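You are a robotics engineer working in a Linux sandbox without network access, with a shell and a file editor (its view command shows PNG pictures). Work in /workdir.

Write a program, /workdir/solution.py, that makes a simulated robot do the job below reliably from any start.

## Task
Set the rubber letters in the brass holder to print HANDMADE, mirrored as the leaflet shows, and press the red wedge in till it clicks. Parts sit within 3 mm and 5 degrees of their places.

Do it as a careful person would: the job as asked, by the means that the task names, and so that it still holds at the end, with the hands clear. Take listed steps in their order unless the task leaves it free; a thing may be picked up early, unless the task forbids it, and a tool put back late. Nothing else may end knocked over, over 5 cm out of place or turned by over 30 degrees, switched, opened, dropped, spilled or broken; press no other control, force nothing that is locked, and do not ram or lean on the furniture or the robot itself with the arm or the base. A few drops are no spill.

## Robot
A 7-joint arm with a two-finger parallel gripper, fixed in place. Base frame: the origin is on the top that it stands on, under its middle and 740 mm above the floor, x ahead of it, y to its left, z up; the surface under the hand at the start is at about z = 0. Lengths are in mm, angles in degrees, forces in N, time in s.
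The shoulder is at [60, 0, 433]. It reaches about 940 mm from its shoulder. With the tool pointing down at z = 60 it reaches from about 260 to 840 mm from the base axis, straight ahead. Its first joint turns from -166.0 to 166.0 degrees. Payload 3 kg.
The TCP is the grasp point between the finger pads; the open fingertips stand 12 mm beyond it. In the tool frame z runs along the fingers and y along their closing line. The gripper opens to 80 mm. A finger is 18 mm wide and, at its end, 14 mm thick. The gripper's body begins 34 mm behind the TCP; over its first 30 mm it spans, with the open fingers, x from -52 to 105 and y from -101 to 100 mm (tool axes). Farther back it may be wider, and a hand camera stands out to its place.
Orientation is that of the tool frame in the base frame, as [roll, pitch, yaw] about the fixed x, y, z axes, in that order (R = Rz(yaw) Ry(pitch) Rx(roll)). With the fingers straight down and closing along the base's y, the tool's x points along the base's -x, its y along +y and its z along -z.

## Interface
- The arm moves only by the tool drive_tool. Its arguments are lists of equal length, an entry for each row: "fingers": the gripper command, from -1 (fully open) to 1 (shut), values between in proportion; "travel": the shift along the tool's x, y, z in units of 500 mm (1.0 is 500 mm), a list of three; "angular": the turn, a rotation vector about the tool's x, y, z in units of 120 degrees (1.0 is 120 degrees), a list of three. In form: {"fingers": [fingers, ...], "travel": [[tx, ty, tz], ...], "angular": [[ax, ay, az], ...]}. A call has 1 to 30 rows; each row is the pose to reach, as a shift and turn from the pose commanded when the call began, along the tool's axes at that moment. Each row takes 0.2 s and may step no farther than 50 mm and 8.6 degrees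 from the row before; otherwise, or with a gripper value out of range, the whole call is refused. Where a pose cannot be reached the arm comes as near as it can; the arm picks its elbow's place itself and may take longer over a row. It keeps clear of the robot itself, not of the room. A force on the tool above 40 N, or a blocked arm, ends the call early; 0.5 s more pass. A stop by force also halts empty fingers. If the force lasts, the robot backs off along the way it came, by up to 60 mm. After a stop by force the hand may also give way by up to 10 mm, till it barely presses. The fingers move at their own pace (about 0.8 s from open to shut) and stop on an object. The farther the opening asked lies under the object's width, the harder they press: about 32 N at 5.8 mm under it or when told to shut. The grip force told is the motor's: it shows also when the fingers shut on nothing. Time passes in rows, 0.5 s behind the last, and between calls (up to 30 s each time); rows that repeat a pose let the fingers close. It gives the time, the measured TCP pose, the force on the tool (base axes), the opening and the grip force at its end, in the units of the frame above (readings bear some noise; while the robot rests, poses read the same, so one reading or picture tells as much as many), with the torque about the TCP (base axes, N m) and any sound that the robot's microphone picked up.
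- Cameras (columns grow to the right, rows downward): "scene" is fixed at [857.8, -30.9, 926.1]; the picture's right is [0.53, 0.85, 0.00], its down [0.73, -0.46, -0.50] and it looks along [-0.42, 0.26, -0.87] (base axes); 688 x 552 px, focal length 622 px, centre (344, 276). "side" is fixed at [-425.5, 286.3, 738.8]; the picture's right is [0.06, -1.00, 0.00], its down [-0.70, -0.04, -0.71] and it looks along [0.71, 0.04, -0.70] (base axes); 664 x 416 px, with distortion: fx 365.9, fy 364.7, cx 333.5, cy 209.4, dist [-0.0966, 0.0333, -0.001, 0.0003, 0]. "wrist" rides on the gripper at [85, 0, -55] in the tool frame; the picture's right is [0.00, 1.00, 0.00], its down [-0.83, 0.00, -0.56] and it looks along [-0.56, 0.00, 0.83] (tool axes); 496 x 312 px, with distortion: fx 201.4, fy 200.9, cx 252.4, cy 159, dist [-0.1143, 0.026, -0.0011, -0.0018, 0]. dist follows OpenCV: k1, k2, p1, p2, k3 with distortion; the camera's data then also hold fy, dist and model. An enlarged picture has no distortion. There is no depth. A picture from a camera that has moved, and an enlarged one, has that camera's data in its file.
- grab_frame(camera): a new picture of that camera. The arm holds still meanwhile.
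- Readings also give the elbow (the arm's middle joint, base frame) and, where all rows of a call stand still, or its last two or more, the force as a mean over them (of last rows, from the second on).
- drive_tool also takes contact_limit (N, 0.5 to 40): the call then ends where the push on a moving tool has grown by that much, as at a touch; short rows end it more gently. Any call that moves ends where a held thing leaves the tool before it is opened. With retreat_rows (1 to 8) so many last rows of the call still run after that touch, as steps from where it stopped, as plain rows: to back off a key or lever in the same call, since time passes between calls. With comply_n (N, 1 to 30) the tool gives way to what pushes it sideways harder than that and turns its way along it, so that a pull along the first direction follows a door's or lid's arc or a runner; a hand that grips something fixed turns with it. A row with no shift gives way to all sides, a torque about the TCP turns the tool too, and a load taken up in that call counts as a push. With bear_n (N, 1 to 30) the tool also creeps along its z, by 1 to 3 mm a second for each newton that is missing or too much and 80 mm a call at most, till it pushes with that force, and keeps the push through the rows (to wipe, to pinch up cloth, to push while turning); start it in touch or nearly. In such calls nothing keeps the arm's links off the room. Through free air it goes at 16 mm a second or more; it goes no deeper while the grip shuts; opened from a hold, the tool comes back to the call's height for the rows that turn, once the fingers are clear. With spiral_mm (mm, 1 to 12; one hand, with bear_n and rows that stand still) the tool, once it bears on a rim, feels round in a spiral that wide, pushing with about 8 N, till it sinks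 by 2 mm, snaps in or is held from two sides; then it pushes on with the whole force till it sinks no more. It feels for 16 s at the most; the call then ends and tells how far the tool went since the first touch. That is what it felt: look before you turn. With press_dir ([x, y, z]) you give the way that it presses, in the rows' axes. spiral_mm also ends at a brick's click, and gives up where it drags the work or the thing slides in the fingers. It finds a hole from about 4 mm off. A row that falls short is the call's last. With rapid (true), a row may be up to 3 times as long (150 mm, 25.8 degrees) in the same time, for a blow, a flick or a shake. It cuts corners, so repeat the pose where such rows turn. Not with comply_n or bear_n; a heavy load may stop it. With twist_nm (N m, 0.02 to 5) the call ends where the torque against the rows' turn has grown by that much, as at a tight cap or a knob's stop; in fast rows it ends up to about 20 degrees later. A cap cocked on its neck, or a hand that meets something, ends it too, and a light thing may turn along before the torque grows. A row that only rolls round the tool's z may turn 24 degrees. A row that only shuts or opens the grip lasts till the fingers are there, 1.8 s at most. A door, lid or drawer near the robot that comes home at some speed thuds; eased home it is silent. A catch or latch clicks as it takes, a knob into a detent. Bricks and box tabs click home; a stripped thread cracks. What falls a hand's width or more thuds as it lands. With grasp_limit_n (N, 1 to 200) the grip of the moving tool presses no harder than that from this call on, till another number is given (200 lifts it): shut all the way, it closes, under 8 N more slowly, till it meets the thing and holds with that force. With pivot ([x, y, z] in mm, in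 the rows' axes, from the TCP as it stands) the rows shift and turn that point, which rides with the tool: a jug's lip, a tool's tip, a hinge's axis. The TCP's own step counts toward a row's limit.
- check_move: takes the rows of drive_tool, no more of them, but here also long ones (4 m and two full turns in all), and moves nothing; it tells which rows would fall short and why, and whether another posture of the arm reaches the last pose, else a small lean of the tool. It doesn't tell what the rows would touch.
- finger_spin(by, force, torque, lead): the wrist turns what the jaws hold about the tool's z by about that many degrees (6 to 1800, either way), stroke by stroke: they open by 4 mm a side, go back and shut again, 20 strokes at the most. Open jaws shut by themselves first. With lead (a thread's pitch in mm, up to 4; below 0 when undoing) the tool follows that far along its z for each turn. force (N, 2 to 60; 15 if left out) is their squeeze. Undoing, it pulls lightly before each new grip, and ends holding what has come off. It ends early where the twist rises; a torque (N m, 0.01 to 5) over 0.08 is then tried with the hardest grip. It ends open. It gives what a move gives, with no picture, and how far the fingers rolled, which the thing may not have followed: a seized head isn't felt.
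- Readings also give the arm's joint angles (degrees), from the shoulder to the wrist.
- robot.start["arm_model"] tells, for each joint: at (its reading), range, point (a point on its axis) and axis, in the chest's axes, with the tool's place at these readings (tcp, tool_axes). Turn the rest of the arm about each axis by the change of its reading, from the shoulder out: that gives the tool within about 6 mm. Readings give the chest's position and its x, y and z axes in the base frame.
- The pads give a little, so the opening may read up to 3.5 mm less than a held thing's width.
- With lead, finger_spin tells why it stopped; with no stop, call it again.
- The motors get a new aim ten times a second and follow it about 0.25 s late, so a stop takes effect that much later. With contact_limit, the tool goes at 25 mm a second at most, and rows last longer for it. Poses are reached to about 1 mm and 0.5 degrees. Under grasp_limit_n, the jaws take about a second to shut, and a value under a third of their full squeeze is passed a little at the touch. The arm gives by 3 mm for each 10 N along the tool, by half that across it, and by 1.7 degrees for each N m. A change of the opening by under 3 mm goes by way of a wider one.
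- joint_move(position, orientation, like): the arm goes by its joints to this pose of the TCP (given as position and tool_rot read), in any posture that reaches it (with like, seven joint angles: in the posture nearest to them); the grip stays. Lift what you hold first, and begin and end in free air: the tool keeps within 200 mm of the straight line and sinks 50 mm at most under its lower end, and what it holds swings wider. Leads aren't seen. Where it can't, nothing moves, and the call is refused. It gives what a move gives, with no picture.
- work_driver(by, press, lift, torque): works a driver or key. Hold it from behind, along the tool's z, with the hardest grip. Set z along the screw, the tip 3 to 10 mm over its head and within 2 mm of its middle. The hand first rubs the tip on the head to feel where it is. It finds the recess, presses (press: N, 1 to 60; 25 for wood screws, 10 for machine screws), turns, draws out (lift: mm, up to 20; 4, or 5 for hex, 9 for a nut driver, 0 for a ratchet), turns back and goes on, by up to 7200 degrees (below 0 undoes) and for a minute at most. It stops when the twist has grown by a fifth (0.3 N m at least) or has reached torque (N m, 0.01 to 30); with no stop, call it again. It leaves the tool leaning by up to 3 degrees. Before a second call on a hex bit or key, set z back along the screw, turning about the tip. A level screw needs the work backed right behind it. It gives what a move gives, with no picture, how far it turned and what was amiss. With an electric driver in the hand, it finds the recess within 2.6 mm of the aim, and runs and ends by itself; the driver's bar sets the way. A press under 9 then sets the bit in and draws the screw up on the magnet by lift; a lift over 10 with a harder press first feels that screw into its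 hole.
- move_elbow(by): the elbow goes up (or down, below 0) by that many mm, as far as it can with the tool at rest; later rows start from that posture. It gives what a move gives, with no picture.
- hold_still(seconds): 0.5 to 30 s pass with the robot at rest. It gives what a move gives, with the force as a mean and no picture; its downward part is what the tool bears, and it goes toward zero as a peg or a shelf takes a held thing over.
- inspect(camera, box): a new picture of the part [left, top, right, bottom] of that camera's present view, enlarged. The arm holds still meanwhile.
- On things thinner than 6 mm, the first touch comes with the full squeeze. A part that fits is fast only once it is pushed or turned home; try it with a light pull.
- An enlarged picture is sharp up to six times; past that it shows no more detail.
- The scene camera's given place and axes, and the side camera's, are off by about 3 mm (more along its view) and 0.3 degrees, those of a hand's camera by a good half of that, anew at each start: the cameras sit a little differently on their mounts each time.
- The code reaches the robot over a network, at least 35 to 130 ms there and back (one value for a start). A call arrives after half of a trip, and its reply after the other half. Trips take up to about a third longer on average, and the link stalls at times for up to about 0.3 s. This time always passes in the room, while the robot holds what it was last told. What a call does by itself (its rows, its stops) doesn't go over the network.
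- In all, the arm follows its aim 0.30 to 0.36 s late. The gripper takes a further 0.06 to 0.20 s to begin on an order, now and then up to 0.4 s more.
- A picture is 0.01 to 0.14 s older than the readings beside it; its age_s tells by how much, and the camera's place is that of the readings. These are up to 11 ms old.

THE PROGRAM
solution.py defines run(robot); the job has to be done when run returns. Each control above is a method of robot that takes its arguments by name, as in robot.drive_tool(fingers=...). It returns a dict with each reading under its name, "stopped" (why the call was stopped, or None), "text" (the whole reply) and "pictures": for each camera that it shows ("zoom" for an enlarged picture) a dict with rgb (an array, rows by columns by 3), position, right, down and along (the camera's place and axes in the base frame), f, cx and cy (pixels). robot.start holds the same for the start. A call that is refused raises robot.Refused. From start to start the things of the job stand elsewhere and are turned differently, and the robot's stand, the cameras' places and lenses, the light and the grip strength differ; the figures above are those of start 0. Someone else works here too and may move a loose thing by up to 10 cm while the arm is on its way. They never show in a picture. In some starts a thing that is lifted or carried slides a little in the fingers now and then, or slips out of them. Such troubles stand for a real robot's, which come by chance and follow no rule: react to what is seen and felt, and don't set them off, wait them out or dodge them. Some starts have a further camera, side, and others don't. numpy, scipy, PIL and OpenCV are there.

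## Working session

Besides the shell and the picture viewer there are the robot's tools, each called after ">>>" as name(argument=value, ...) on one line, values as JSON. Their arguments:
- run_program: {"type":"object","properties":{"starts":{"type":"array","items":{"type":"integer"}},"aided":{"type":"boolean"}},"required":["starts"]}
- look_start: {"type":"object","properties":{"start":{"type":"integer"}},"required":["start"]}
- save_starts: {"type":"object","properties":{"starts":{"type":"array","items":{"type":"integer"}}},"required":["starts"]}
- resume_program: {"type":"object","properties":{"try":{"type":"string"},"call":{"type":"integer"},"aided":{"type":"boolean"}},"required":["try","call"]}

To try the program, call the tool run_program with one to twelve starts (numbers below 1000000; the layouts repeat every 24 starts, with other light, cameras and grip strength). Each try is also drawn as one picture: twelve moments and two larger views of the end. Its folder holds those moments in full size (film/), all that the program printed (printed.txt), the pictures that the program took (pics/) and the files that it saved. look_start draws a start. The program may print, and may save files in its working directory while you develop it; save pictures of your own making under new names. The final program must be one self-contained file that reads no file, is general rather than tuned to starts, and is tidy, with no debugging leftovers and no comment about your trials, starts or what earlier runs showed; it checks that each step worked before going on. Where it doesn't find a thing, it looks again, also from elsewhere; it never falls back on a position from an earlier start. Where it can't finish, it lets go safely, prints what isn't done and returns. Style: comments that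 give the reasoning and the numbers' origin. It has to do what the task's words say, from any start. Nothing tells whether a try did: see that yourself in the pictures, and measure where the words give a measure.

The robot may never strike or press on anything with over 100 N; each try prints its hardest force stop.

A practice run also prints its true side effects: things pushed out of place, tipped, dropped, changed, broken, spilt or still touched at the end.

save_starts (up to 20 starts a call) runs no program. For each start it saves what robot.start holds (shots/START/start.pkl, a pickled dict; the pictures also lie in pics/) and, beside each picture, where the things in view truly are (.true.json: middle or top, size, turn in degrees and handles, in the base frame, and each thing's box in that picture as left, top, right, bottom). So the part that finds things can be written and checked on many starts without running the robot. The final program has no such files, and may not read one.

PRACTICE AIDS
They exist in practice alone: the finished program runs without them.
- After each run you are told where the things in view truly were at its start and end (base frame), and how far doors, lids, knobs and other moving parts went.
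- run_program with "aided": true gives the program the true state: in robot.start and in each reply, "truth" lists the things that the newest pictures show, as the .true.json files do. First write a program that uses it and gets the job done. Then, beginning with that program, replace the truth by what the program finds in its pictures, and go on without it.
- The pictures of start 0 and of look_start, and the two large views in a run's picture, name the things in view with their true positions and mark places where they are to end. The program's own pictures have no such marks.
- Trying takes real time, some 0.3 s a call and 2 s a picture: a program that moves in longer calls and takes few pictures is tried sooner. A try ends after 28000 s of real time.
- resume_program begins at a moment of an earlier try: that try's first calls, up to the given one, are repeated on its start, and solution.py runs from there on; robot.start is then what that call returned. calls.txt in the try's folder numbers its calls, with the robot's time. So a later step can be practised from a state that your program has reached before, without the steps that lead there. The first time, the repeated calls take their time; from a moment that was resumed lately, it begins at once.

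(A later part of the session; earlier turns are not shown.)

>>> run_program(starts=[156,157,158,159,160,161,162,163,164,165,166,167])

```text
start 156: the program ran to its end; ended at 712 s after 460 calls; force stops 0; side effects: none; picture: runs/026_start156/film.png
truly, at the start (base frame, mm): brass letter holder middle [343.0, 347.0, 13.0], turned -180.0 degrees; rubber letter e middle [-29.0, 442.0, 18.0], turned 135.0 degrees; rubber letter d middle [451.0, 275.0, 18.0], turned 176.0 degrees; rubber letter a middle [582.0, 524.0, 18.0], turned 153.0 degrees; rubber letter m middle [698.0, 507.0, 18.0], turned -159.0 degrees; rubber letter d middle [147.0, 416.0, 18.0], turned -114.0 degrees; rubber letter n middle [512.0, 187.0, 18.0], turned 157.0 degrees; rubber letter a middle [247.0, 434.0, 18.0], turned -115.0 degrees; rubber letter h middle [258.0, 226.0, 18.0], turned -171.0 degrees; red wedge middle [689.0, 406.0, 6.0], turned 108.0 degrees; second letter board middle [617.0, 305.0, 9.0], turned 0.0 degrees; rubber letter o middle [677.0, 270.0, 24.0], turned 0.0 degrees; rubber letter r middle [677.0, 340.0, 24.0], turned 0.0 degrees; word stamp leaflet middle [324.0, 564.0, 133.0], turned 0.0 degrees
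truly, at the end (base frame, mm): brass letter holder middle [343.0, 347.0, 13.0], turned -180.0 degrees; rubber letter e middle [421.0, 348.0, 27.0], turned -180.0 degrees; rubber letter d middle [401.0, 347.0, 27.0], turned -180.0 degrees; rubber letter a middle [302.0, 347.0, 27.0], turned -180.0 degrees; rubber letter m middle [362.0, 347.0, 27.0], turned -180.0 degrees; rubber letter d middle [342.0, 347.0, 27.0], turned -180.0 degrees; rubber letter n middle [322.0, 347.0, 27.0], turned -180.0 degrees; rubber letter a middle [381.0, 347.0, 27.0], turned -180.0 degrees; rubber letter h middle [282.0, 347.0, 27.0], turned -180.0 degrees; red wedge middle [263.0, 347.0, 31.0], turned -180.0 degrees; word stamp leaflet middle [324.0, 564.0, 133.0], turned 0.0 degrees; second letter board middle [617.0, 305.0, 9.0], turned 0.0 degrees; rubber letter t middle [51.0, 328.0, 24.0], turned -6.0 degrees; rubber letter s middle [45.0, 259.0, 24.0], turned -6.0 degrees; first letter board middle [48.0, 294.0, 6.0], turned -6.0 degrees; rubber letter r middle [677.0, 340.0, 24.0], turned 0.0 degrees
HANDMADE is set, and the wedge has clicked in.

start 157: the program ran to its end; ended at 930 s after 564 calls; force stops 0; side effects: none; picture: runs/026_start157/film.png
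truly, at the start (base frame, mm): brass letter holder middle [522.0, 342.0, 13.0], turned 153.0 degrees; rubber letter e middle [66.0, 295.0, 18.0], turned -46.0 degrees; rubber letter d middle [768.0, 428.0, 18.0], turned 95.0 degrees; rubber letter a middle [753.0, 398.0, 10.0], turned -125.0 degrees; rubber letter m middle [585.0, 115.0, 18.0], turned 173.0 degrees; rubber letter d middle [136.0, 477.0, 18.0], turned -135.0 degrees; rubber letter n middle [550.0, 215.0, 18.0], turned 154.0 degrees; rubber letter a middle [396.0, 194.0, 18.0], turned 85.0 degrees; rubber letter h middle [320.0, 377.0, 18.0], turned -92.0 degrees; red wedge middle [771.0, 139.0, 22.0], turned 84.0 degrees; rubber letter t middle [188.0, 335.0, 24.0], turned -1.0 degrees; first letter board middle [188.0, 300.0, 6.0], turned -1.0 degrees; rubber letter s middle [187.0, 265.0, 24.0], turned -1.0 degrees; word stamp leaflet middle [486.0, 569.0, 133.0], turned -4.0 degrees
truly, at the end (base frame, mm): brass letter holder middle [522.0, 342.0, 13.0], turned 153.0 degrees; rubber letter e middle [592.0, 307.0, 27.0], turned 153.0 degrees; rubber letter d middle [574.0, 316.0, 27.0], turned 153.0 degrees; rubber letter a middle [484.0, 361.0, 27.0], turned 153.0 degrees; rubber letter m middle [538.0, 334.0, 27.0], turned 153.0 degrees; rubber letter d middle [520.0, 343.0, 27.0], turned 153.0 degrees; rubber letter n middle [502.0, 352.0, 27.0], turned 153.0 degrees; rubber letter a middle [556.0, 325.0, 27.0], turned 153.0 degrees; rubber letter h middle [467.0, 370.0, 27.0], turned 153.0 degrees; red wedge middle [450.0, 378.0, 31.0], turned 153.0 degrees; word stamp leaflet middle [486.0, 569.0, 133.0], turned -4.0 degrees; second letter board middle [767.0, 305.0, 9.0], turned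 0.0 degrees; rubber letter r middle [827.0, 340.0, 24.0], turned 0.0 degrees; rubber letter o middle [827.0, 270.0, 24.0], turned 0.0 degrees; rubber letter t middle [188.0, 335.0, 24.0], turned -1.0 degrees; rubber letter s middle [187.0, 265.0, 24.0], turned -1.0 degrees
HANDMADE is set, and the wedge has clicked in.

start 158: the program ran to its end; ended at 897 s after 570 calls; force stops 0; side effects: none; picture: runs/026_start158/film.png
truly, at the start (base frame, mm): brass letter holder middle [321.0, 255.0, 13.0], turned -75.0 degrees; rubber letter e middle [448.0, 304.0, 18.0], turned -61.0 degrees; rubber letter d middle [445.0, 395.0, 18.0], turned 77.0 degrees; rubber letter a middle [718.0, 536.0, 18.0], turned -31.0 degrees; rubber letter m middle [558.0, 259.0, 18.0], turned 94.0 degrees; rubber letter d middle [317.0, 397.0, 18.0], turned -129.0 degrees; rubber letter n middle [457.0, 189.0, 18.0], turned 103.0 degrees; rubber letter a middle [-46.0, 335.0, 18.0], turned -140.0 degrees; rubber letter h middle [162.0, 485.0, 18.0], turned 142.0 degrees; red wedge middle [492.0, 384.0, 22.0], turned -89.0 degrees
truly, at the end (base frame, mm): brass letter holder middle [325.0, 172.0, 13.0], turned -74.0 degrees; rubber letter e middle [304.0, 247.0, 27.0], turned -74.0 degrees; rubber letter d middle [326.0, 170.0, 27.0], turned -74.0 degrees; rubber letter a middle [337.0, 131.0, 27.0], turned -74.0 degrees; rubber letter m middle [320.0, 189.0, 27.0], turned -74.0 degrees; rubber letter d middle [310.0, 227.0, 27.0], turned -74.0 degrees; rubber letter n middle [332.0, 151.0, 27.0], turned -74.0 degrees; rubber letter a middle [314.0, 208.0, 27.0], turned -74.0 degrees; rubber letter h middle [342.0, 112.0, 27.0], turned -74.0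 degrees; red wedge middle [348.0, 94.0, 31.0], turned -74.0 degrees; rubber letter s middle [145.0, 265.0, 24.0], turned -2.0 degrees; rubber letter t middle [147.0, 335.0, 24.0], turned -2.0 degrees; first letter board middle [146.0, 300.0, 6.0], turned -2.0 degrees; word stamp leaflet middle [426.0, 571.0, 133.0], turned -3.0 degrees
HANDMADE is set, and the wedge has clicked in.

start 159: the program ran to its end; ended at 741 s after 473 calls; force stops 0; side effects: none; picture: runs/026_start159/film.png
truly, at the start (base frame, mm): brass letter holder middle [355.0, 162.0, 13.0], turned -142.0 degrees; rubber letter e middle [98.0, 250.0, 24.0], turned -106.0 degrees; rubber letter d middle [822.0, 127.0, 18.0], turned 63.0 degrees; rubber letter a middle [500.0, 349.0, 18.0], turned 54.0 degrees; rubber letter m middle [776.0, 379.0, 18.0], turned -173.0 degrees; rubber letter d middle [216.0, 137.0, 18.0], turned 145.0 degrees; rubber letter n middle [562.0, 368.0, 18.0], turned 137.0 degrees; rubber letter a middle [226.0, 373.0, 18.0], turned 118.0 degrees; rubber letter h middle [162.0, 352.0, 18.0], turned 107.0 degrees; red wedge middle [774.0, 185.0, 28.0], turned -33.0 degrees
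truly, at the end (base frame, mm): brass letter holder middle [356.0, 162.0, 13.0], turned -142.0 degrees; rubber letter e middle [418.0, 210.0, 27.0], turned -142.0 degrees; rubber letter d middle [354.0, 162.0, 27.0], turned -142.0 degrees; rubber letter a middle [386.0, 186.0, 27.0], turned -142.0 degrees; rubber letter m middle [370.0, 174.0, 27.0], turned -142.0 degrees; rubber letter d middle [401.0, 198.0, 27.0], turned -142.0 degrees; rubber letter n middle [339.0, 149.0, 27.0], turned -142.0 degrees; rubber letter a middle [322.0, 137.0, 27.0], turned -142.0 degrees; rubber letter h middle [307.0, 124.0, 27.0], turned -142.0 degrees; red wedge middle [292.0, 113.0, 31.0], turned -143.0 degrees; rubber letter s middle [102.0, 215.0, 24.0], turned 0.0 degrees; word stamp leaflet middle [370.0, 518.0, 133.0], turned 3.0 degrees; rubber letter t middle [102.0, 285.0, 24.0], turned 0.0 degrees; first letter board middle [102.0, 250.0, 6.0], turned 0.0 degrees; second letter board middle [667.0, 255.0, 9.0], turned 0.0 degrees; rubber letter o middle [727.0, 220.0, 24.0], turned 0.0 degrees
HANDMADE is set, and the wedge has clicked in.

start 160: the program ran to its end; ended at 668 s after 431 calls; force stops 0; side effects: none; picture: runs/026_start160/film.png
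truly, at the start (base frame, mm): brass letter holder middle [171.0, -324.0, 13.0], turned 50.0 degrees; rubber letter e middle [317.0, -238.0, 18.0], turned -6.0 degrees; rubber letter d middle [205.0, -684.0, 24.0], turned 14.0 degrees; rubber letter a middle [77.0, -455.0, 18.0], turned -103.0 degrees; rubber letter m middle [322.0, -472.0, 18.0], turned -63.0 degrees; rubber letter d middle [329.0, -278.0, 18.0], turned 47.0 degrees; rubber letter n middle [227.0, -450.0, 18.0], turned -168.0 degrees; rubber letter a middle [384.0, 48.0, 18.0], turned 137.0 degrees; rubber letter h middle [322.0, 1.0, 24.0], turned -139.0 degrees; red wedge middle [360.0, -426.0, 22.0], turned -74.0 degrees; rubber letter t middle [290.0, -93.0, 24.0], turned -90.0 degrees; rubber letter s middle [220.0, -93.0, 24.0], turned -90.0 degrees; first letter board middle [255.0, -93.0, 6.0], turned -90.0 degrees; word stamp leaflet middle [520.0, -400.0, 133.0], turned -91.0 degrees; album leaflet middle [534.0, -380.0, 743.0], turned -90.0 degrees
truly, at the end (base frame, mm): brass letter holder middle [171.0, -324.0, 13.0], turned 50.0 degrees; rubber letter e middle [121.0, -384.0, 27.0], turned 50.0 degrees; rubber letter d middle [172.0, -323.0, 27.0], turned 50.0 degrees; rubber letter a middle [147.0, -353.0, 27.0], turned 50.0 degrees; rubber letter m middle [160.0, -338.0, 27.0], turned 50.0 degrees; rubber letter d middle [133.0, -368.0, 27.0], turned 50.0 degrees; rubber letter n middle [185.0, -307.0, 27.0], turned 51.0 degrees; rubber letter a middle [197.0, -291.0, 27.0], turned 51.0 degrees; rubber letter h middle [211.0, -276.0, 27.0], turned 51.0 degrees; red wedge middle [222.0, -262.0, 31.0], turned 51.0 degrees; rubber letter s middle [220.0, -93.0, 24.0], turned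 -90.0 degrees; rubber letter t middle [290.0, -93.0, 24.0], turned -90.0 degrees; word stamp leaflet middle [520.0, -400.0, 133.0], turned -91.0 degrees; first letter board middle [255.0, -93.0, 6.0], turned -90.0 degrees; second letter board middle [274.0, -666.0, 9.0], turned -87.0 degrees; rubber letter o middle [243.0, -728.0, 24.0], turned -87.0 degrees
HANDMADE is set, and the wedge has clicked in.

start 161: the program ran to its end; ended at 855 s after 553 calls; force stops 0; side effects: none; picture: runs/026_start161/film.png
truly, at the start (base frame, mm): brass letter holder middle [243.0, 313.0, 13.0], turned -23.0 degrees; rubber letter e middle [271.0, 133.0, 18.0], turned 176.0 degrees; rubber letter d middle [776.0, 262.0, 18.0], turned -111.0 degrees; rubber letter a middle [618.0, 372.0, 18.0], turned 106.0 degrees; rubber letter m middle [457.0, 338.0, 10.0], turned 136.0 degrees; rubber letter d middle [200.0, 179.0, 18.0], turned -47.0 degrees; rubber letter n middle [553.0, 415.0, 18.0], turned 22.0 degrees; rubber letter a middle [335.0, 225.0, 18.0], turned 14.0 degrees; rubber letter h middle [8.0, 401.0, 18.0], turned 9.0 degrees; red wedge middle [407.0, 39.0, 22.0], turned -125.0 degrees; rubber letter t middle [-1.0, 278.0, 24.0], turned -9.0 degrees; word stamp leaflet middle [299.0, 517.0, 133.0], turned 1.0 degrees; first letter board middle [-6.0, 243.0, 6.0], turned -9.0 degrees; rubber letter s middle [-12.0, 209.0, 24.0], turned -9.0 degrees
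truly, at the end (base frame, mm): brass letter holder middle [242.0, 313.0, 13.0], turned -23.0 degrees; rubber letter e middle [170.0, 343.0, 27.0], turned -23.0 degrees; rubber letter d middle [244.0, 312.0, 27.0], turned -23.0 degrees; rubber letter a middle [281.0, 296.0, 27.0], turned -23.0 degrees; rubber letter m middle [226.0, 320.0, 27.0], turned -23.0 degrees; rubber letter d middle [189.0, 335.0, 27.0], turned -23.0 degrees; rubber letter n middle [262.0, 304.0, 27.0], turned -23.0 degrees; rubber letter a middle [207.0, 328.0, 27.0], turned -23.0 degrees; rubber letter h middle [299.0, 288.0, 27.0], turned -23.0 degrees; red wedge middle [317.0, 281.0, 31.0], turned -23.0 degrees; word stamp leaflet middle [299.0, 517.0, 133.0], turned 1.0 degrees; rubber letter t middle [-1.0, 278.0, 24.0], turned -9.0 degrees; first letter board middle [-6.0, 243.0, 6.0], turned -9.0 degrees; second letter board middle [570.0, 242.0, 9.0], turned -1.0 degrees
HANDMADE is set, and the wedge has clicked in.

start 162: the program ran to its end; ended at 787 s after 495 calls; force stops 0; side effects: none; picture: runs/026_start162/film.png
truly, at the start (base frame, mm): brass letter holder middle [248.0, 379.0, 13.0], turned -15.0 degrees; rubber letter e middle [229.0, 572.0, 18.0], turned -55.0 degrees; rubber letter d middle [414.0, 71.0, 18.0], turned -37.0 degrees; rubber letter a middle [384.0, 206.0, 10.0], turned -71.0 degrees; rubber letter m middle [439.0, 23.0, 18.0], turned 77.0 degrees; rubber letter d middle [347.0, 458.0, 18.0], turned -58.0 degrees; rubber letter n middle [306.0, 555.0, 18.0], turned -47.0 degrees; rubber letter a middle [366.0, 660.0, 24.0], turned -115.0 degrees; rubber letter h middle [315.0, 658.0, 24.0], turned 102.0 degrees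; red wedge middle [232.0, 275.0, 28.0], turned -180.0 degrees; word stamp leaflet middle [569.0, 452.0, 133.0], turned -92.0 degrees; second letter board middle [286.0, 182.0, 9.0], turned -87.0 degrees; rubber letter r middle [324.0, 124.0, 24.0], turned -87.0 degrees; rubber letter o middle [254.0, 121.0, 24.0], turned -87.0 degrees; rubber letter s middle [270.0, 757.0, 24.0], turned -90.0 degrees
truly, at the end (base frame, mm): brass letter holder middle [156.0, 372.0, 13.0], turned -11.0 degrees; rubber letter e middle [80.0, 387.0, 27.0], turned -11.0 degrees; rubber letter d middle [158.0, 372.0, 27.0], turned -11.0 degrees; rubber letter a middle [119.0, 378.0, 27.0], turned -11.0 degrees; rubber letter m middle [139.0, 375.0, 27.0], turned -11.0 degrees; rubber letter d middle [100.0, 383.0, 27.0], turned -11.0 degrees; rubber letter n middle [178.0, 368.0, 27.0], turned -11.0 degrees; rubber letter a middle [198.0, 364.0, 27.0], turned -11.0 degrees; rubber letter h middle [217.0, 359.0, 27.0], turned -11.0 degrees; red wedge middle [236.0, 356.0, 31.0], turned -11.0 degrees; second letter board middle [286.0, 182.0, 9.0], turned -87.0 degrees; rubber letter o middle [254.0, 121.0, 24.0], turned -87.0 degrees; rubber letter r middle [324.0, 124.0, 24.0], turned -87.0 degrees
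HANDMADE is set, and the wedge has clicked in.

start 163: the program ran to its end; ended at 655 s after 427 calls; force stops 0; side effects: none; picture: runs/026_start163/film.png
truly, at the start (base frame, mm): brass letter holder middle [511.0, 301.0, 13.0], turned -159.0 degrees; rubber letter e middle [404.0, 135.0, 18.0], turned -20.0 degrees; rubber letter d middle [502.0, 153.0, 18.0], turned 116.0 degrees; rubber letter a middle [671.0, 178.0, 24.0], turned -30.0 degrees; rubber letter m middle [661.0, 110.0, 18.0], turned -171.0 degrees; rubber letter d middle [259.0, 391.0, 18.0], turned 64.0 degrees; rubber letter n middle [754.0, 377.0, 18.0], turned -84.0 degrees; rubber letter a middle [370.0, 359.0, 18.0], turned 34.0 degrees; rubber letter h middle [331.0, 150.0, 18.0], turned -139.0 degrees; red wedge middle [651.0, 385.0, 22.0], turned -82.0 degrees; word stamp leaflet middle [483.0, 530.0, 133.0], turned -1.0 degrees; rubber letter t middle [185.0, 277.0, 24.0], turned -2.0 degrees; rubber letter s middle [183.0, 207.0, 24.0], turned -2.0 degrees; first letter board middle [184.0, 242.0, 6.0], turned -2.0 degrees; second letter board middle [758.0, 235.0, 9.0], turned 1.0 degrees
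truly, at the end (base frame, mm): brass letter holder middle [511.0, 301.0, 13.0], turned -159.0 degrees; rubber letter e middle [583.0, 329.0, 27.0], turned -159.0 degrees; rubber letter d middle [565.0, 321.0, 27.0], turned -159.0 degrees; rubber letter a middle [471.0, 286.0, 27.0], turned -159.0 degrees; rubber letter m middle [527.0, 307.0, 27.0], turned -159.0 degrees; rubber letter d middle [509.0, 301.0, 27.0], turned -159.0 degrees; rubber letter n middle [490.0, 293.0, 27.0], turned -159.0 degrees; rubber letter a middle [546.0, 315.0, 27.0], turned -159.0 degrees; rubber letter h middle [453.0, 279.0, 27.0], turned -159.0 degrees; red wedge middle [435.0, 272.0, 31.0], turned -159.0 degrees; word stamp leaflet middle [483.0, 530.0, 133.0], turned -1.0 degrees; second letter board middle [758.0, 235.0, 9.0], turned 1.0 degrees; rubber letter r middle [817.0, 272.0, 24.0], turned 1.0 degrees; rubber letter t middle [185.0, 277.0, 24.0], turned -2.0 degrees; rubber letter o middle [819.0, 202.0, 24.0], turned 1.0 degrees; rubber letter s middle [183.0, 207.0, 24.0], turned -2.0 degrees
HANDMADE is set, and the wedge has clicked in.

start 164: the program ran to its end; ended at 671 s after 442 calls; force stops 0; side effects: none; picture: runs/026_start164/film.png
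truly, at the start (base frame, mm): brass letter holder middle [154.0, -311.0, 13.0], turned -9.0 degrees; rubber letter e middle [370.0, 143.0, 18.0], turned 45.0 degrees; rubber letter d middle [205.0, -449.0, 18.0], turned -96.0 degrees; rubber letter a middle [167.0, -660.0, 18.0], turned -32.0 degrees; rubber letter m middle [175.0, -770.0, 18.0], turned 71.0 degrees; rubber letter d middle [331.0, 37.0, 24.0], turned -103.0 degrees; rubber letter n middle [343.0, -319.0, 18.0], turned -22.0 degrees; rubber letter a middle [361.0, -415.0, 18.0], turned 45.0 degrees; rubber letter h middle [236.0, 96.0, 18.0], turned 145.0 degrees; red wedge middle [511.0, -673.0, 22.0], turned 67.0 degrees; word stamp leaflet middle [565.0, -316.0, 133.0], turned -84.0 degrees; rubber letter t middle [341.0, -68.0, 24.0], turned -114.0 degrees; album leaflet middle [584.0, -330.0, 743.0], turned -90.0 degrees; rubber letter s middle [277.0, -40.0, 24.0], turned -114.0 degrees; first letter board middle [309.0, -54.0, 6.0], turned -114.0 degrees
truly, at the end (base frame, mm): brass letter holder middle [154.0, -311.0, 13.0], turned -9.0 degrees; rubber letter e middle [77.0, -299.0, 27.0], turned -9.0 degrees; rubber letter d middle [96.0, -302.0, 27.0], turned -9.0 degrees; rubber letter a middle [195.0, -318.0, 27.0], turned -9.0 degrees; rubber letter m middle [136.0, -308.0, 27.0], turned -9.0 degrees; rubber letter d middle [155.0, -312.0, 27.0], turned -9.0 degrees; rubber letter n middle [175.0, -315.0, 27.0], turned -9.0 degrees; rubber letter a middle [116.0, -305.0, 27.0], turned -9.0 degrees; rubber letter h middle [215.0, -321.0, 27.0], turned -9.0 degrees; red wedge middle [233.0, -324.0, 31.0], turned -9.0 degrees; rubber letter s middle [277.0, -40.0, 24.0], turned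 -114.0 degrees; rubber letter t middle [341.0, -68.0, 24.0], turned -114.0 degrees; second letter board middle [305.0, -617.0, 9.0], turned -90.0 degrees; first letter board middle [309.0, -54.0, 6.0], turned -114.0 degrees; rubber letter o middle [270.0, -677.0, 24.0], turned -90.0 degrees
HANDMADE is set, and the wedge has clicked in.

start 165: the program ran to its end; ended at 771 s after 480 calls; force stops 0; side effects: none; picture: runs/026_start165/film.png
truly, at the start (base frame, mm): brass letter holder middle [259.0, 302.0, 13.0], turned 75.0 degrees; rubber letter e middle [363.0, 296.0, 18.0], turned 98.0 degrees; rubber letter d middle [525.0, 225.0, 24.0], turned 75.0 degrees; rubber letter a middle [527.0, 279.0, 24.0], turned -132.0 degrees; rubber letter m middle [846.0, 154.0, 18.0], turned -64.0 degrees; rubber letter d middle [228.0, 71.0, 18.0], turned 45.0 degrees; rubber letter n middle [423.0, 93.0, 18.0], turned 143.0 degrees; rubber letter a middle [445.0, 339.0, 18.0], turned -114.0 degrees; rubber letter h middle [136.0, 396.0, 18.0], turned 55.0 degrees; red wedge middle [705.0, 85.0, 22.0], turned 133.0 degrees; word stamp leaflet middle [380.0, 525.0, 133.0], turned 0.0 degrees; album leaflet middle [380.0, 534.0, 743.0], turned 0.0 degrees; rubber letter t middle [92.0, 301.0, 24.0], turned 0.0 degrees; second letter board middle [647.0, 254.0, 9.0], turned 5.0 degrees; rubber letter s middle [93.0, 231.0, 24.0], turned 0.0 degrees; first letter board middle [93.0, 266.0, 6.0], turned 0.0 degrees
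truly, at the end (base frame, mm): brass letter holder middle [259.0, 301.0, 13.0], turned 75.0 degrees; rubber letter e middle [239.0, 226.0, 27.0], turned 75.0 degrees; rubber letter d middle [260.0, 303.0, 27.0], turned 75.0 degrees; rubber letter a middle [270.0, 342.0, 27.0], turned 75.0 degrees; rubber letter m middle [255.0, 284.0, 27.0], turned 75.0 degrees; rubber letter d middle [244.0, 245.0, 27.0], turned 75.0 degrees; rubber letter n middle [264.0, 323.0, 27.0], turned 75.0 degrees; rubber letter a middle [250.0, 264.0, 27.0], turned 75.0 degrees; rubber letter h middle [276.0, 361.0, 27.0], turned 75.0 degrees; red wedge middle [280.0, 379.0, 31.0], turned 75.0 degrees; word stamp leaflet middle [380.0, 525.0, 133.0], turned 0.0 degrees; rubber letter t middle [92.0, 301.0, 24.0], turned 0.0 degrees; rubber letter s middle [93.0, 231.0, 24.0], turned 0.0 degrees; first letter board middle [93.0, 266.0, 6.0], turned 0.0 degrees
HANDMADE is set, and the wedge has clicked in.

start 166: the program ran to its end; ended at 670 s after 433 calls; force stops 0; side effects: none; picture: runs/026_start166/film.png
truly, at the start (base frame, mm): brass letter holder middle [297.0, 426.0, 13.0], turned -62.0 degrees; rubber letter e middle [225.0, 372.0, 18.0], turned 115.0 degrees; rubber letter d middle [408.0, 606.0, 24.0], turned 129.0 degrees; rubber letter a middle [544.0, 686.0, 24.0], turned -120.0 degrees; rubber letter m middle [126.0, 470.0, 18.0], turned 36.0 degrees; rubber letter d middle [92.0, 387.0, 18.0], turned 120.0 degrees; rubber letter n middle [328.0, 710.0, 18.0], turned -151.0 degrees; rubber letter a middle [317.0, 290.0, 18.0], turned 6.0 degrees; rubber letter h middle [256.0, 314.0, 18.0], turned 31.0 degrees; red wedge middle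 [438.0, 497.0, 22.0], turned 118.0 degrees; rubber letter t middle [2.0, 271.0, 24.0], turned 45.0 degrees; rubber letter s middle [52.0, 221.0, 24.0], turned 45.0 degrees; first letter board middle [27.0, 246.0, 6.0], turned 45.0 degrees; word stamp leaflet middle [46.0, 639.0, 133.0], turned 46.0 degrees
truly, at the end (base frame, mm): brass letter holder middle [297.0, 426.0, 13.0], turned -62.0 degrees; rubber letter e middle [260.0, 495.0, 27.0], turned -62.0 degrees; rubber letter d middle [269.0, 477.0, 27.0], turned -62.0 degrees; rubber letter a middle [316.0, 389.0, 27.0], turned -62.0 degrees; rubber letter m middle [288.0, 442.0, 27.0], turned -62.0 degrees; rubber letter d middle [297.0, 424.0, 27.0], turned -62.0 degrees; rubber letter n middle [307.0, 406.0, 27.0], turned -62.0 degrees; rubber letter a middle [279.0, 460.0, 27.0], turned -62.0 degrees; rubber letter h middle [326.0, 371.0, 27.0], turned -62.0 degrees; red wedge middle [334.0, 354.0, 31.0], turned -62.0 degrees; word stamp leaflet middle [46.0, 639.0, 133.0], turned 46.0 degrees; second letter board middle [426.0, 636.0, 9.0], turned 45.0 degrees; rubber letter s middle [52.0, 221.0, 24.0], turned 45.0 degrees; rubber letter t middle [2.0, 271.0, 24.0], turned 45.0 degrees; first letter board middle [27.0, 246.0, 6.0], turned 45.0 degrees; rubber letter o middle [493.0, 654.0, 24.0], turned 45.0 degrees
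HANDMADE is set, and the wedge has clicked in.

start 167: the program ran to its end; ended at 800 s after 498 calls; force stops 0; side effects: none; picture: runs/026_start167/film.png
truly, at the start (base frame, mm): brass letter holder middle [355.0, 52.0, 13.0], turned -148.0 degrees; rubber letter e middle [-39.0, 248.0, 18.0], turned -48.0 degrees; rubber letter d middle [511.0, 131.0, 18.0], turned -125.0 degrees; rubber letter a middle [719.0, 374.0, 18.0], turned 20.0 degrees; rubber letter m middle [595.0, 103.0, 18.0], turned -6.0 degrees; rubber letter d middle [464.0, 202.0, 18.0], turned 70.0 degrees; rubber letter n middle [278.0, 327.0, 18.0], turned 70.0 degrees; rubber letter a middle [361.0, 281.0, 18.0], turned 73.0 degrees; rubber letter h middle [62.0, 286.0, 24.0], turned -119.0 degrees; red wedge middle [856.0, 61.0, 22.0], turned -1.0 degrees
truly, at the end (base frame, mm): brass letter holder middle [355.0, 52.0, 13.0], turned -148.0 degrees; rubber letter e middle [421.0, 94.0, 27.0], turned -148.0 degrees; rubber letter d middle [405.0, 83.0, 27.0], turned -148.0 degrees; rubber letter a middle [320.0, 30.0, 27.0], turned -148.0 degrees; rubber letter m middle [371.0, 62.0, 27.0], turned -148.0 degrees; rubber letter d middle [353.0, 52.0, 27.0], turned -148.0 degrees; rubber letter n middle [337.0, 40.0, 27.0], turned -148.0 degrees; rubber letter a middle [388.0, 72.0, 27.0], turned -148.0 degrees; rubber letter h middle [303.0, 19.0, 27.0], turned -148.0 degrees; red wedge middle [287.0, 9.0, 31.0], turned -148.0 degrees; rubber letter s middle [129.0, 176.0, 24.0], turned -6.0 degrees; first letter board middle [133.0, 210.0, 6.0], turned -6.0 degrees; rubber letter t middle [137.0, 245.0, 24.0], turned -6.0 degrees; second letter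 board middle [696.0, 226.0, 9.0], turned 6.0 degrees
HANDMADE is set, and the wedge has clicked in.
```

```bash
cd /workdir && cat dev/measure.py && cat > /tmp/r026.txt <<'EOF'
156: 343 347 -180  421 348 -180 401 347 -180 302 347 -180 362 347 -180 342 347 -180 322 347 -180 381 347 -180 282 347 -180 263 347 -180
157: 522 342 153  592 307 153 574 316 153 484 361 153 538 334 153 520 343 153 502 352 153 556 325 153 467 370 153 450 378 153
158: 325 172 -74  304 247 -74 326 170 -74 337 131 -74 320 189 -74 310 227 -74 332 151 -74 314 208 -74 342 112 -74 348 94 -74
159: 356 162 -142  418 210 -142 354 162 -142 386 186 -142 370 174 -142 401 198 -142 339 149 -142 322 137 -142 307 124 -142 292 113 -143
160: 171 -324 50  121 -384 50 172 -323 50 147 -353 50 160 -338 50 133 -368 50 185 -307 51 197 -291 51 211 -276 51 222 -262 51
161: 242 313 -23  170 343 -23 244 312 -23 281 296 -23 226 320 -23 189 335 -23 262 304 -23 207 328 -23 299 288 -23 317 281 -23
162: 156 372 -11  80 387 -11 158 372 -11 119 378 -11 139 375 -11 100 383 -11 178 368 -11 198 364 -11 217 359 -11 236 356 -11
163: 511 301 -159  583 329 -159 565 321 -159 471 286 -159 527 307 -159 509 301 -159 490 293 -159 546 315 -159 453 279 -159 435 272 -159
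164: 154 -311 -9  77 -299 -9 96 -302 -9 195 -318 -9 136 -308 -9 155 -312 -9 175 -315 -9 116 -305 -9 215 -321 -9 233 -324 -9
165: 259 301 75  239 226 75 260 303 75 270 342 75 255 284 75 244 245 75 264 323 75 250 264 75 276 361 75 280 379 75
166: 297 426 -62  260 495 -62 269 477 -62 316 389 -62 288 442 -62 297 424 -62 307 406 -62 279 460 -62 326 371 -62 334 354 -62
167: 355 52 -148  421 94 -148 405 83 -148 320 30 -148 371 62 -148 353 52 -148 337 40 -148 388 72 -148 303 19 -148 287 9 -148
EOF
python dev/measure.py /tmp/r026.txt; ls runs/026_start158; head -40 runs/026_start158/calls.txt | cut -c1-200; cat runs/026_start158/printed.txt
```

```text
"""End poses copied from run_program's replies: holder (x,y,yaw), then e d a m d n a h wedge as (x,y,z,yaw)."""
import numpy as np,sys
def check(s,txt):
    v=[float(x) for x in txt.split()]; hx,hy,hyaw=v[:3]; P=np.array(v[3:]).reshape(9,4); c,n=np.cos(np.radians(hyaw)),np.sin(np.radians(hyaw))
    x=(P[:,0]-hx)*c+(P[:,1]-hy)*n; y=-(P[:,0]-hx)*n+(P[:,1]-hy)*c; names='EDAMDNAHw'; o=np.argsort(x)
    nom=np.r_[-78.5+20*np.arange(8),79.5]; z=np.r_[[27]*8,31]
    err=np.sqrt((x[o]-nom)**2+y[o]**2+(P[o,2]-z)**2); ang=np.abs((P[:,3]-hyaw+180)%360-180)
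    w=''.join(names[i] for i in o); print(s,w[::-1],'max off %.1f mm %.0f deg'%(err.max(),ang.max()),'OK' if w==names and err.max()<3 and ang.max()<5 else 'FAIL')
for line in open(sys.argv[1]): check(*line.split(':'))
calls.txt
film
film.png
pics
printed.txt
solution.py
1 12.2 s joint_move
2 14.2 s joint_move
3 14.2 s grab_frame
4 16.4 s joint_move
5 16.5 s grab_frame
6 20.4 s joint_move
7 20.4 s grab_frame
8 23.0 s inspect
9 23.9 s inspect
10 27.7 s joint_move
11 27.7 s inspect
12 30.0 s joint_move
13 30.1 s inspect
14 32.6 s joint_move
15 32.7 s inspect
16 32.7 s inspect
17 32.8 s inspect
18 35.3 s joint_move
19 35.4 s inspect
20 38.9 s joint_move
21 41.8 s joint_move
22 44.7 s joint_move
23 44.8 s inspect
24 44.8 s inspect
25 44.9 s inspect
26 68.3 s joint_move
27 70.8 s joint_move
28 70.8 s inspect
29 71.4 s grab_frame
30 73.0 s inspect
31 73.6 s inspect
32 75.8 s inspect
33 76.5 s inspect
34 80.8 s joint_move
35 80.9 s inspect
36 81.5 s grab_frame
37 83.1 s inspect
38 83.7 s inspect
39 86.4 s joint_move
40 87.9 s joint_move
HANDMADE is set, and the wedge has clicked in.Traceback (most recent call last):
  File "/workdir/dev/measure.py", line 9, in <module>
    for line in open(sys.argv[1]): check(*line.split(':'))
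                                   ~~~~~^^^^^^^^^^^^^^^^^^
  File "/workdir/dev/measure.py", line 4, in check
    v=[float(x) for x in txt.split()]; hx,hy,hyaw=v[:3]; P=np.array(v[3:]).reshape(9,4); c,n=np.cos(np.radians(hyaw)),np.sin(np.radians(hyaw))
                                                           ~~~~~~~~~~~~~~~~~~~~~~~^^^^^
ValueError: cannot reshape array of size 27 into shape (9,4)
```

View /workdir/runs/026_start158/film.png

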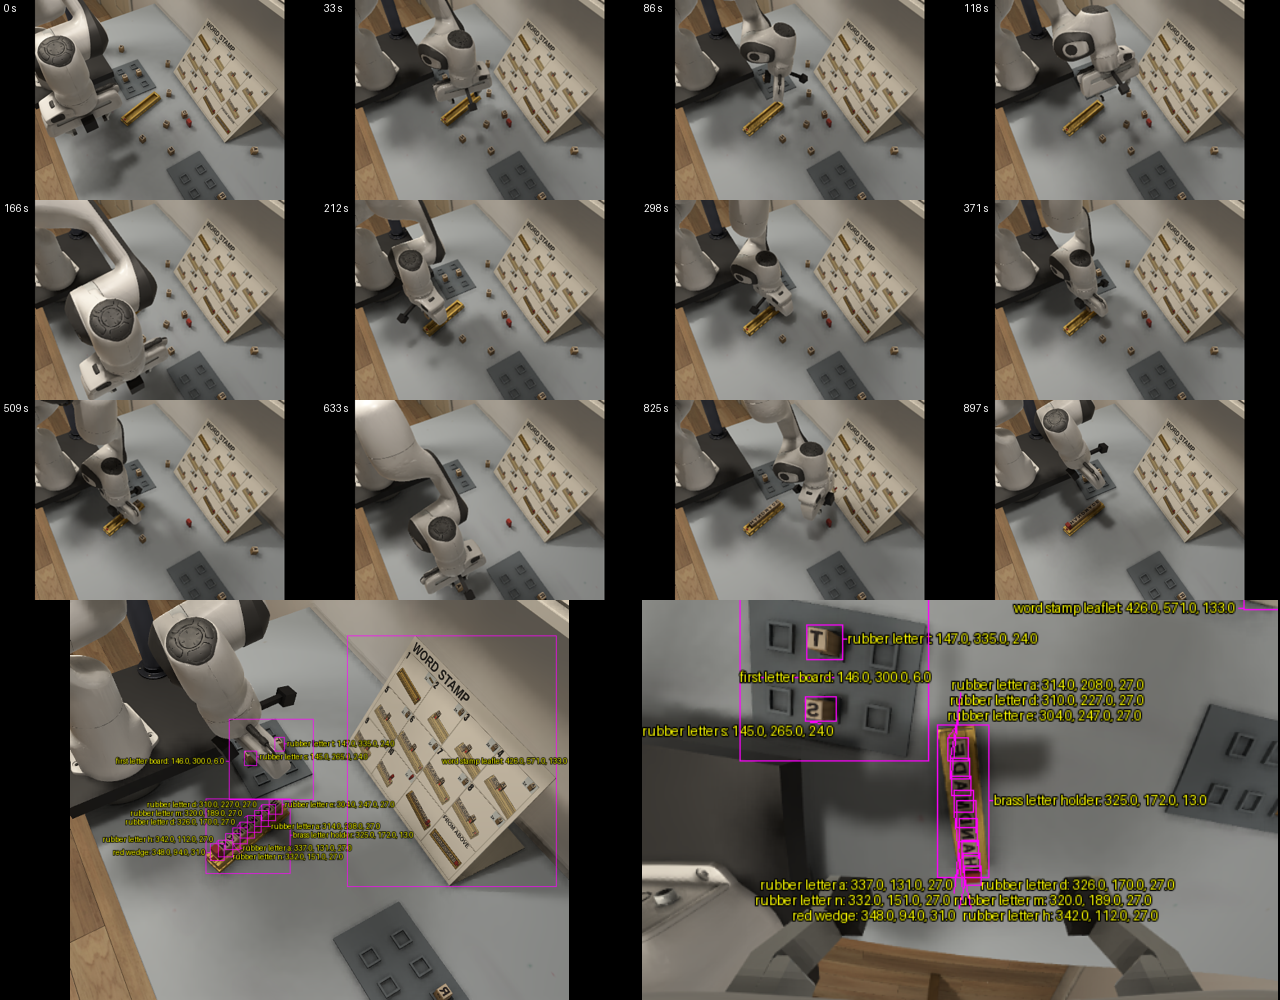

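View /workdir/runs/026_start162/film.png

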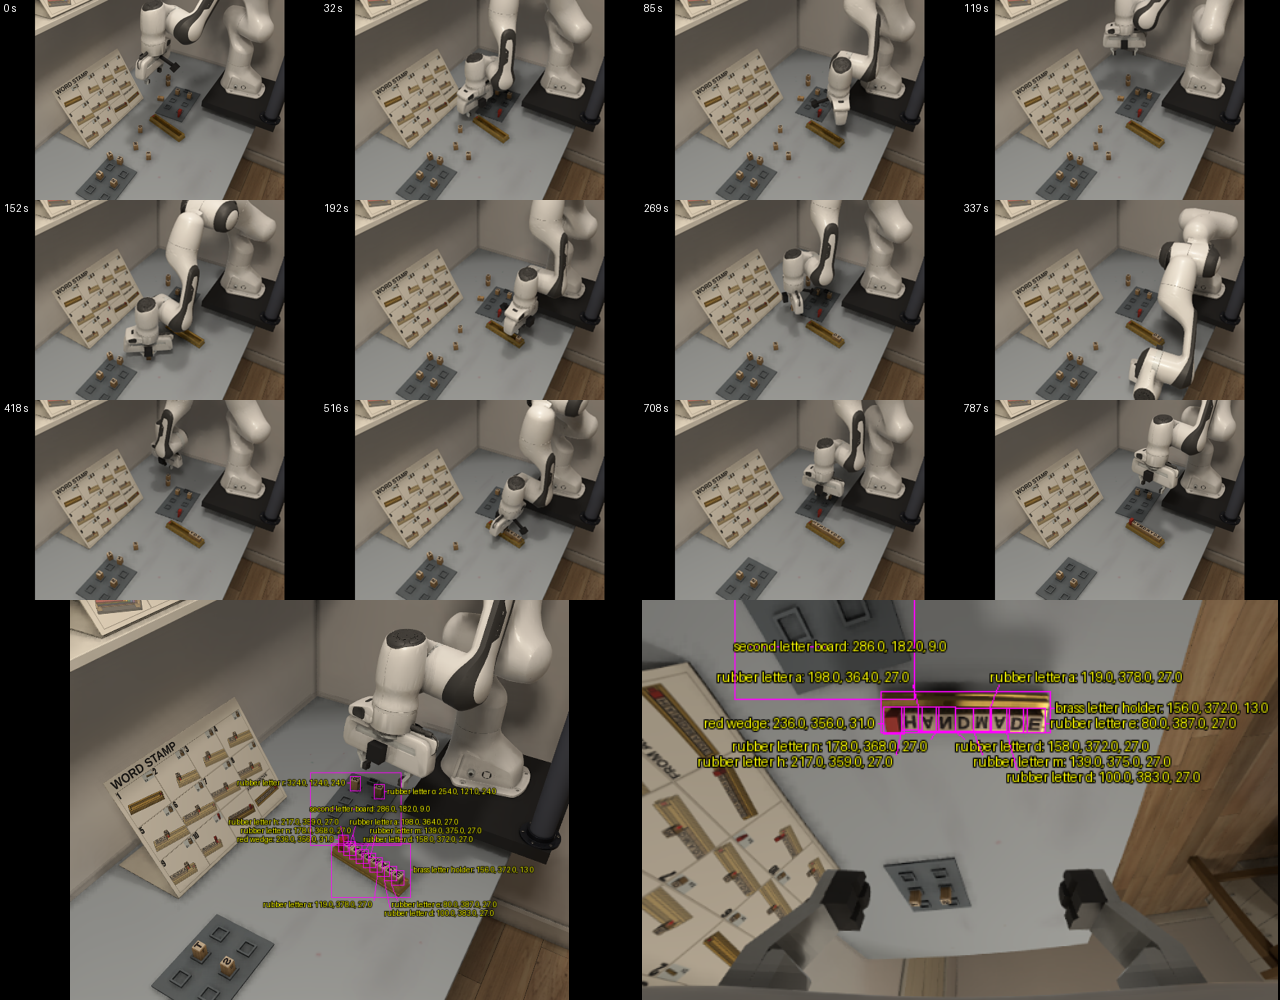

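```bash
cd /workdir && cat > /tmp/addz.py <<'EOF'
import sys
for line in open(sys.argv[1]):
    s,t=line.split(':'); v=t.split(); out=v[:3]
    for k in range(9):
        x,y,yaw=v[3+3*k:6+3*k]; out+=[x,y,'31' if k==8 else '27',yaw]   # z as printed: 27 for all letters, 31 for the wedge
    print(s+': '+' '.join(out))
EOF
python /tmp/addz.py /tmp/r026.txt > /tmp/r026z.txt && python dev/measure.py /tmp/r026z.txt; for s in 158 162; do grep -m1 drive_tool runs/026_start$s/calls.txt; done; for s in $(seq 156 167); do echo -n "$s: "; awk '{print $4}' runs/026_start$s/calls.txt | sort | uniq -c | tr '\n' ' '; echo; done
```

```text
156 wHANDMADE max off 1.1 mm 0 deg OK
157 wHANDMADE max off 1.2 mm 0 deg OK
158 wHANDMADE max off 1.9 mm 0 deg OK
159 wHANDMADE max off 1.4 mm 1 deg OK
160 wHANDMADE max off 1.4 mm 1 deg OK
161 wHANDMADE max off 2.0 mm 0 deg OK
162 wHANDMADE max off 2.1 mm 0 deg OK
163 wHANDMADE max off 1.9 mm 0 deg OK
164 wHANDMADE max off 0.9 mm 0 deg OK
165 wHANDMADE max off 1.4 mm 0 deg OK
166 wHANDMADE max off 1.8 mm 0 deg OK
167 wHANDMADE max off 1.1 mm 0 deg OK
104 184.6 s drive_tool
74 130.8 s drive_tool
156:     237 drive_tool      30 grab_frame     103 inspect      90 joint_move 
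157:     305 drive_tool      34 grab_frame     112 inspect     113 joint_move 
158:     297 drive_tool      36 grab_frame     124 inspect     113 joint_move 
159:     224 drive_tool      30 grab_frame     106 inspect     113 joint_move 
160:     216 drive_tool      26 grab_frame      96 inspect      93 joint_move 
161:     294 drive_tool      30 grab_frame     106 inspect     123 joint_move 
162:     251 drive_tool      32 grab_frame     115 inspect      97 joint_move 
163:     239 drive_tool      26 grab_frame      95 inspect      67 joint_move 
164:     202 drive_tool      30 grab_frame     100 inspect     110 joint_move 
165:     236 drive_tool      35 grab_frame     105 inspect     104 joint_move 
166:     248 drive_tool      22 grab_frame      94 inspect      69 joint_move 
167:     231 drive_tool      33 grab_frame     101 inspect     133 joint_move 
```

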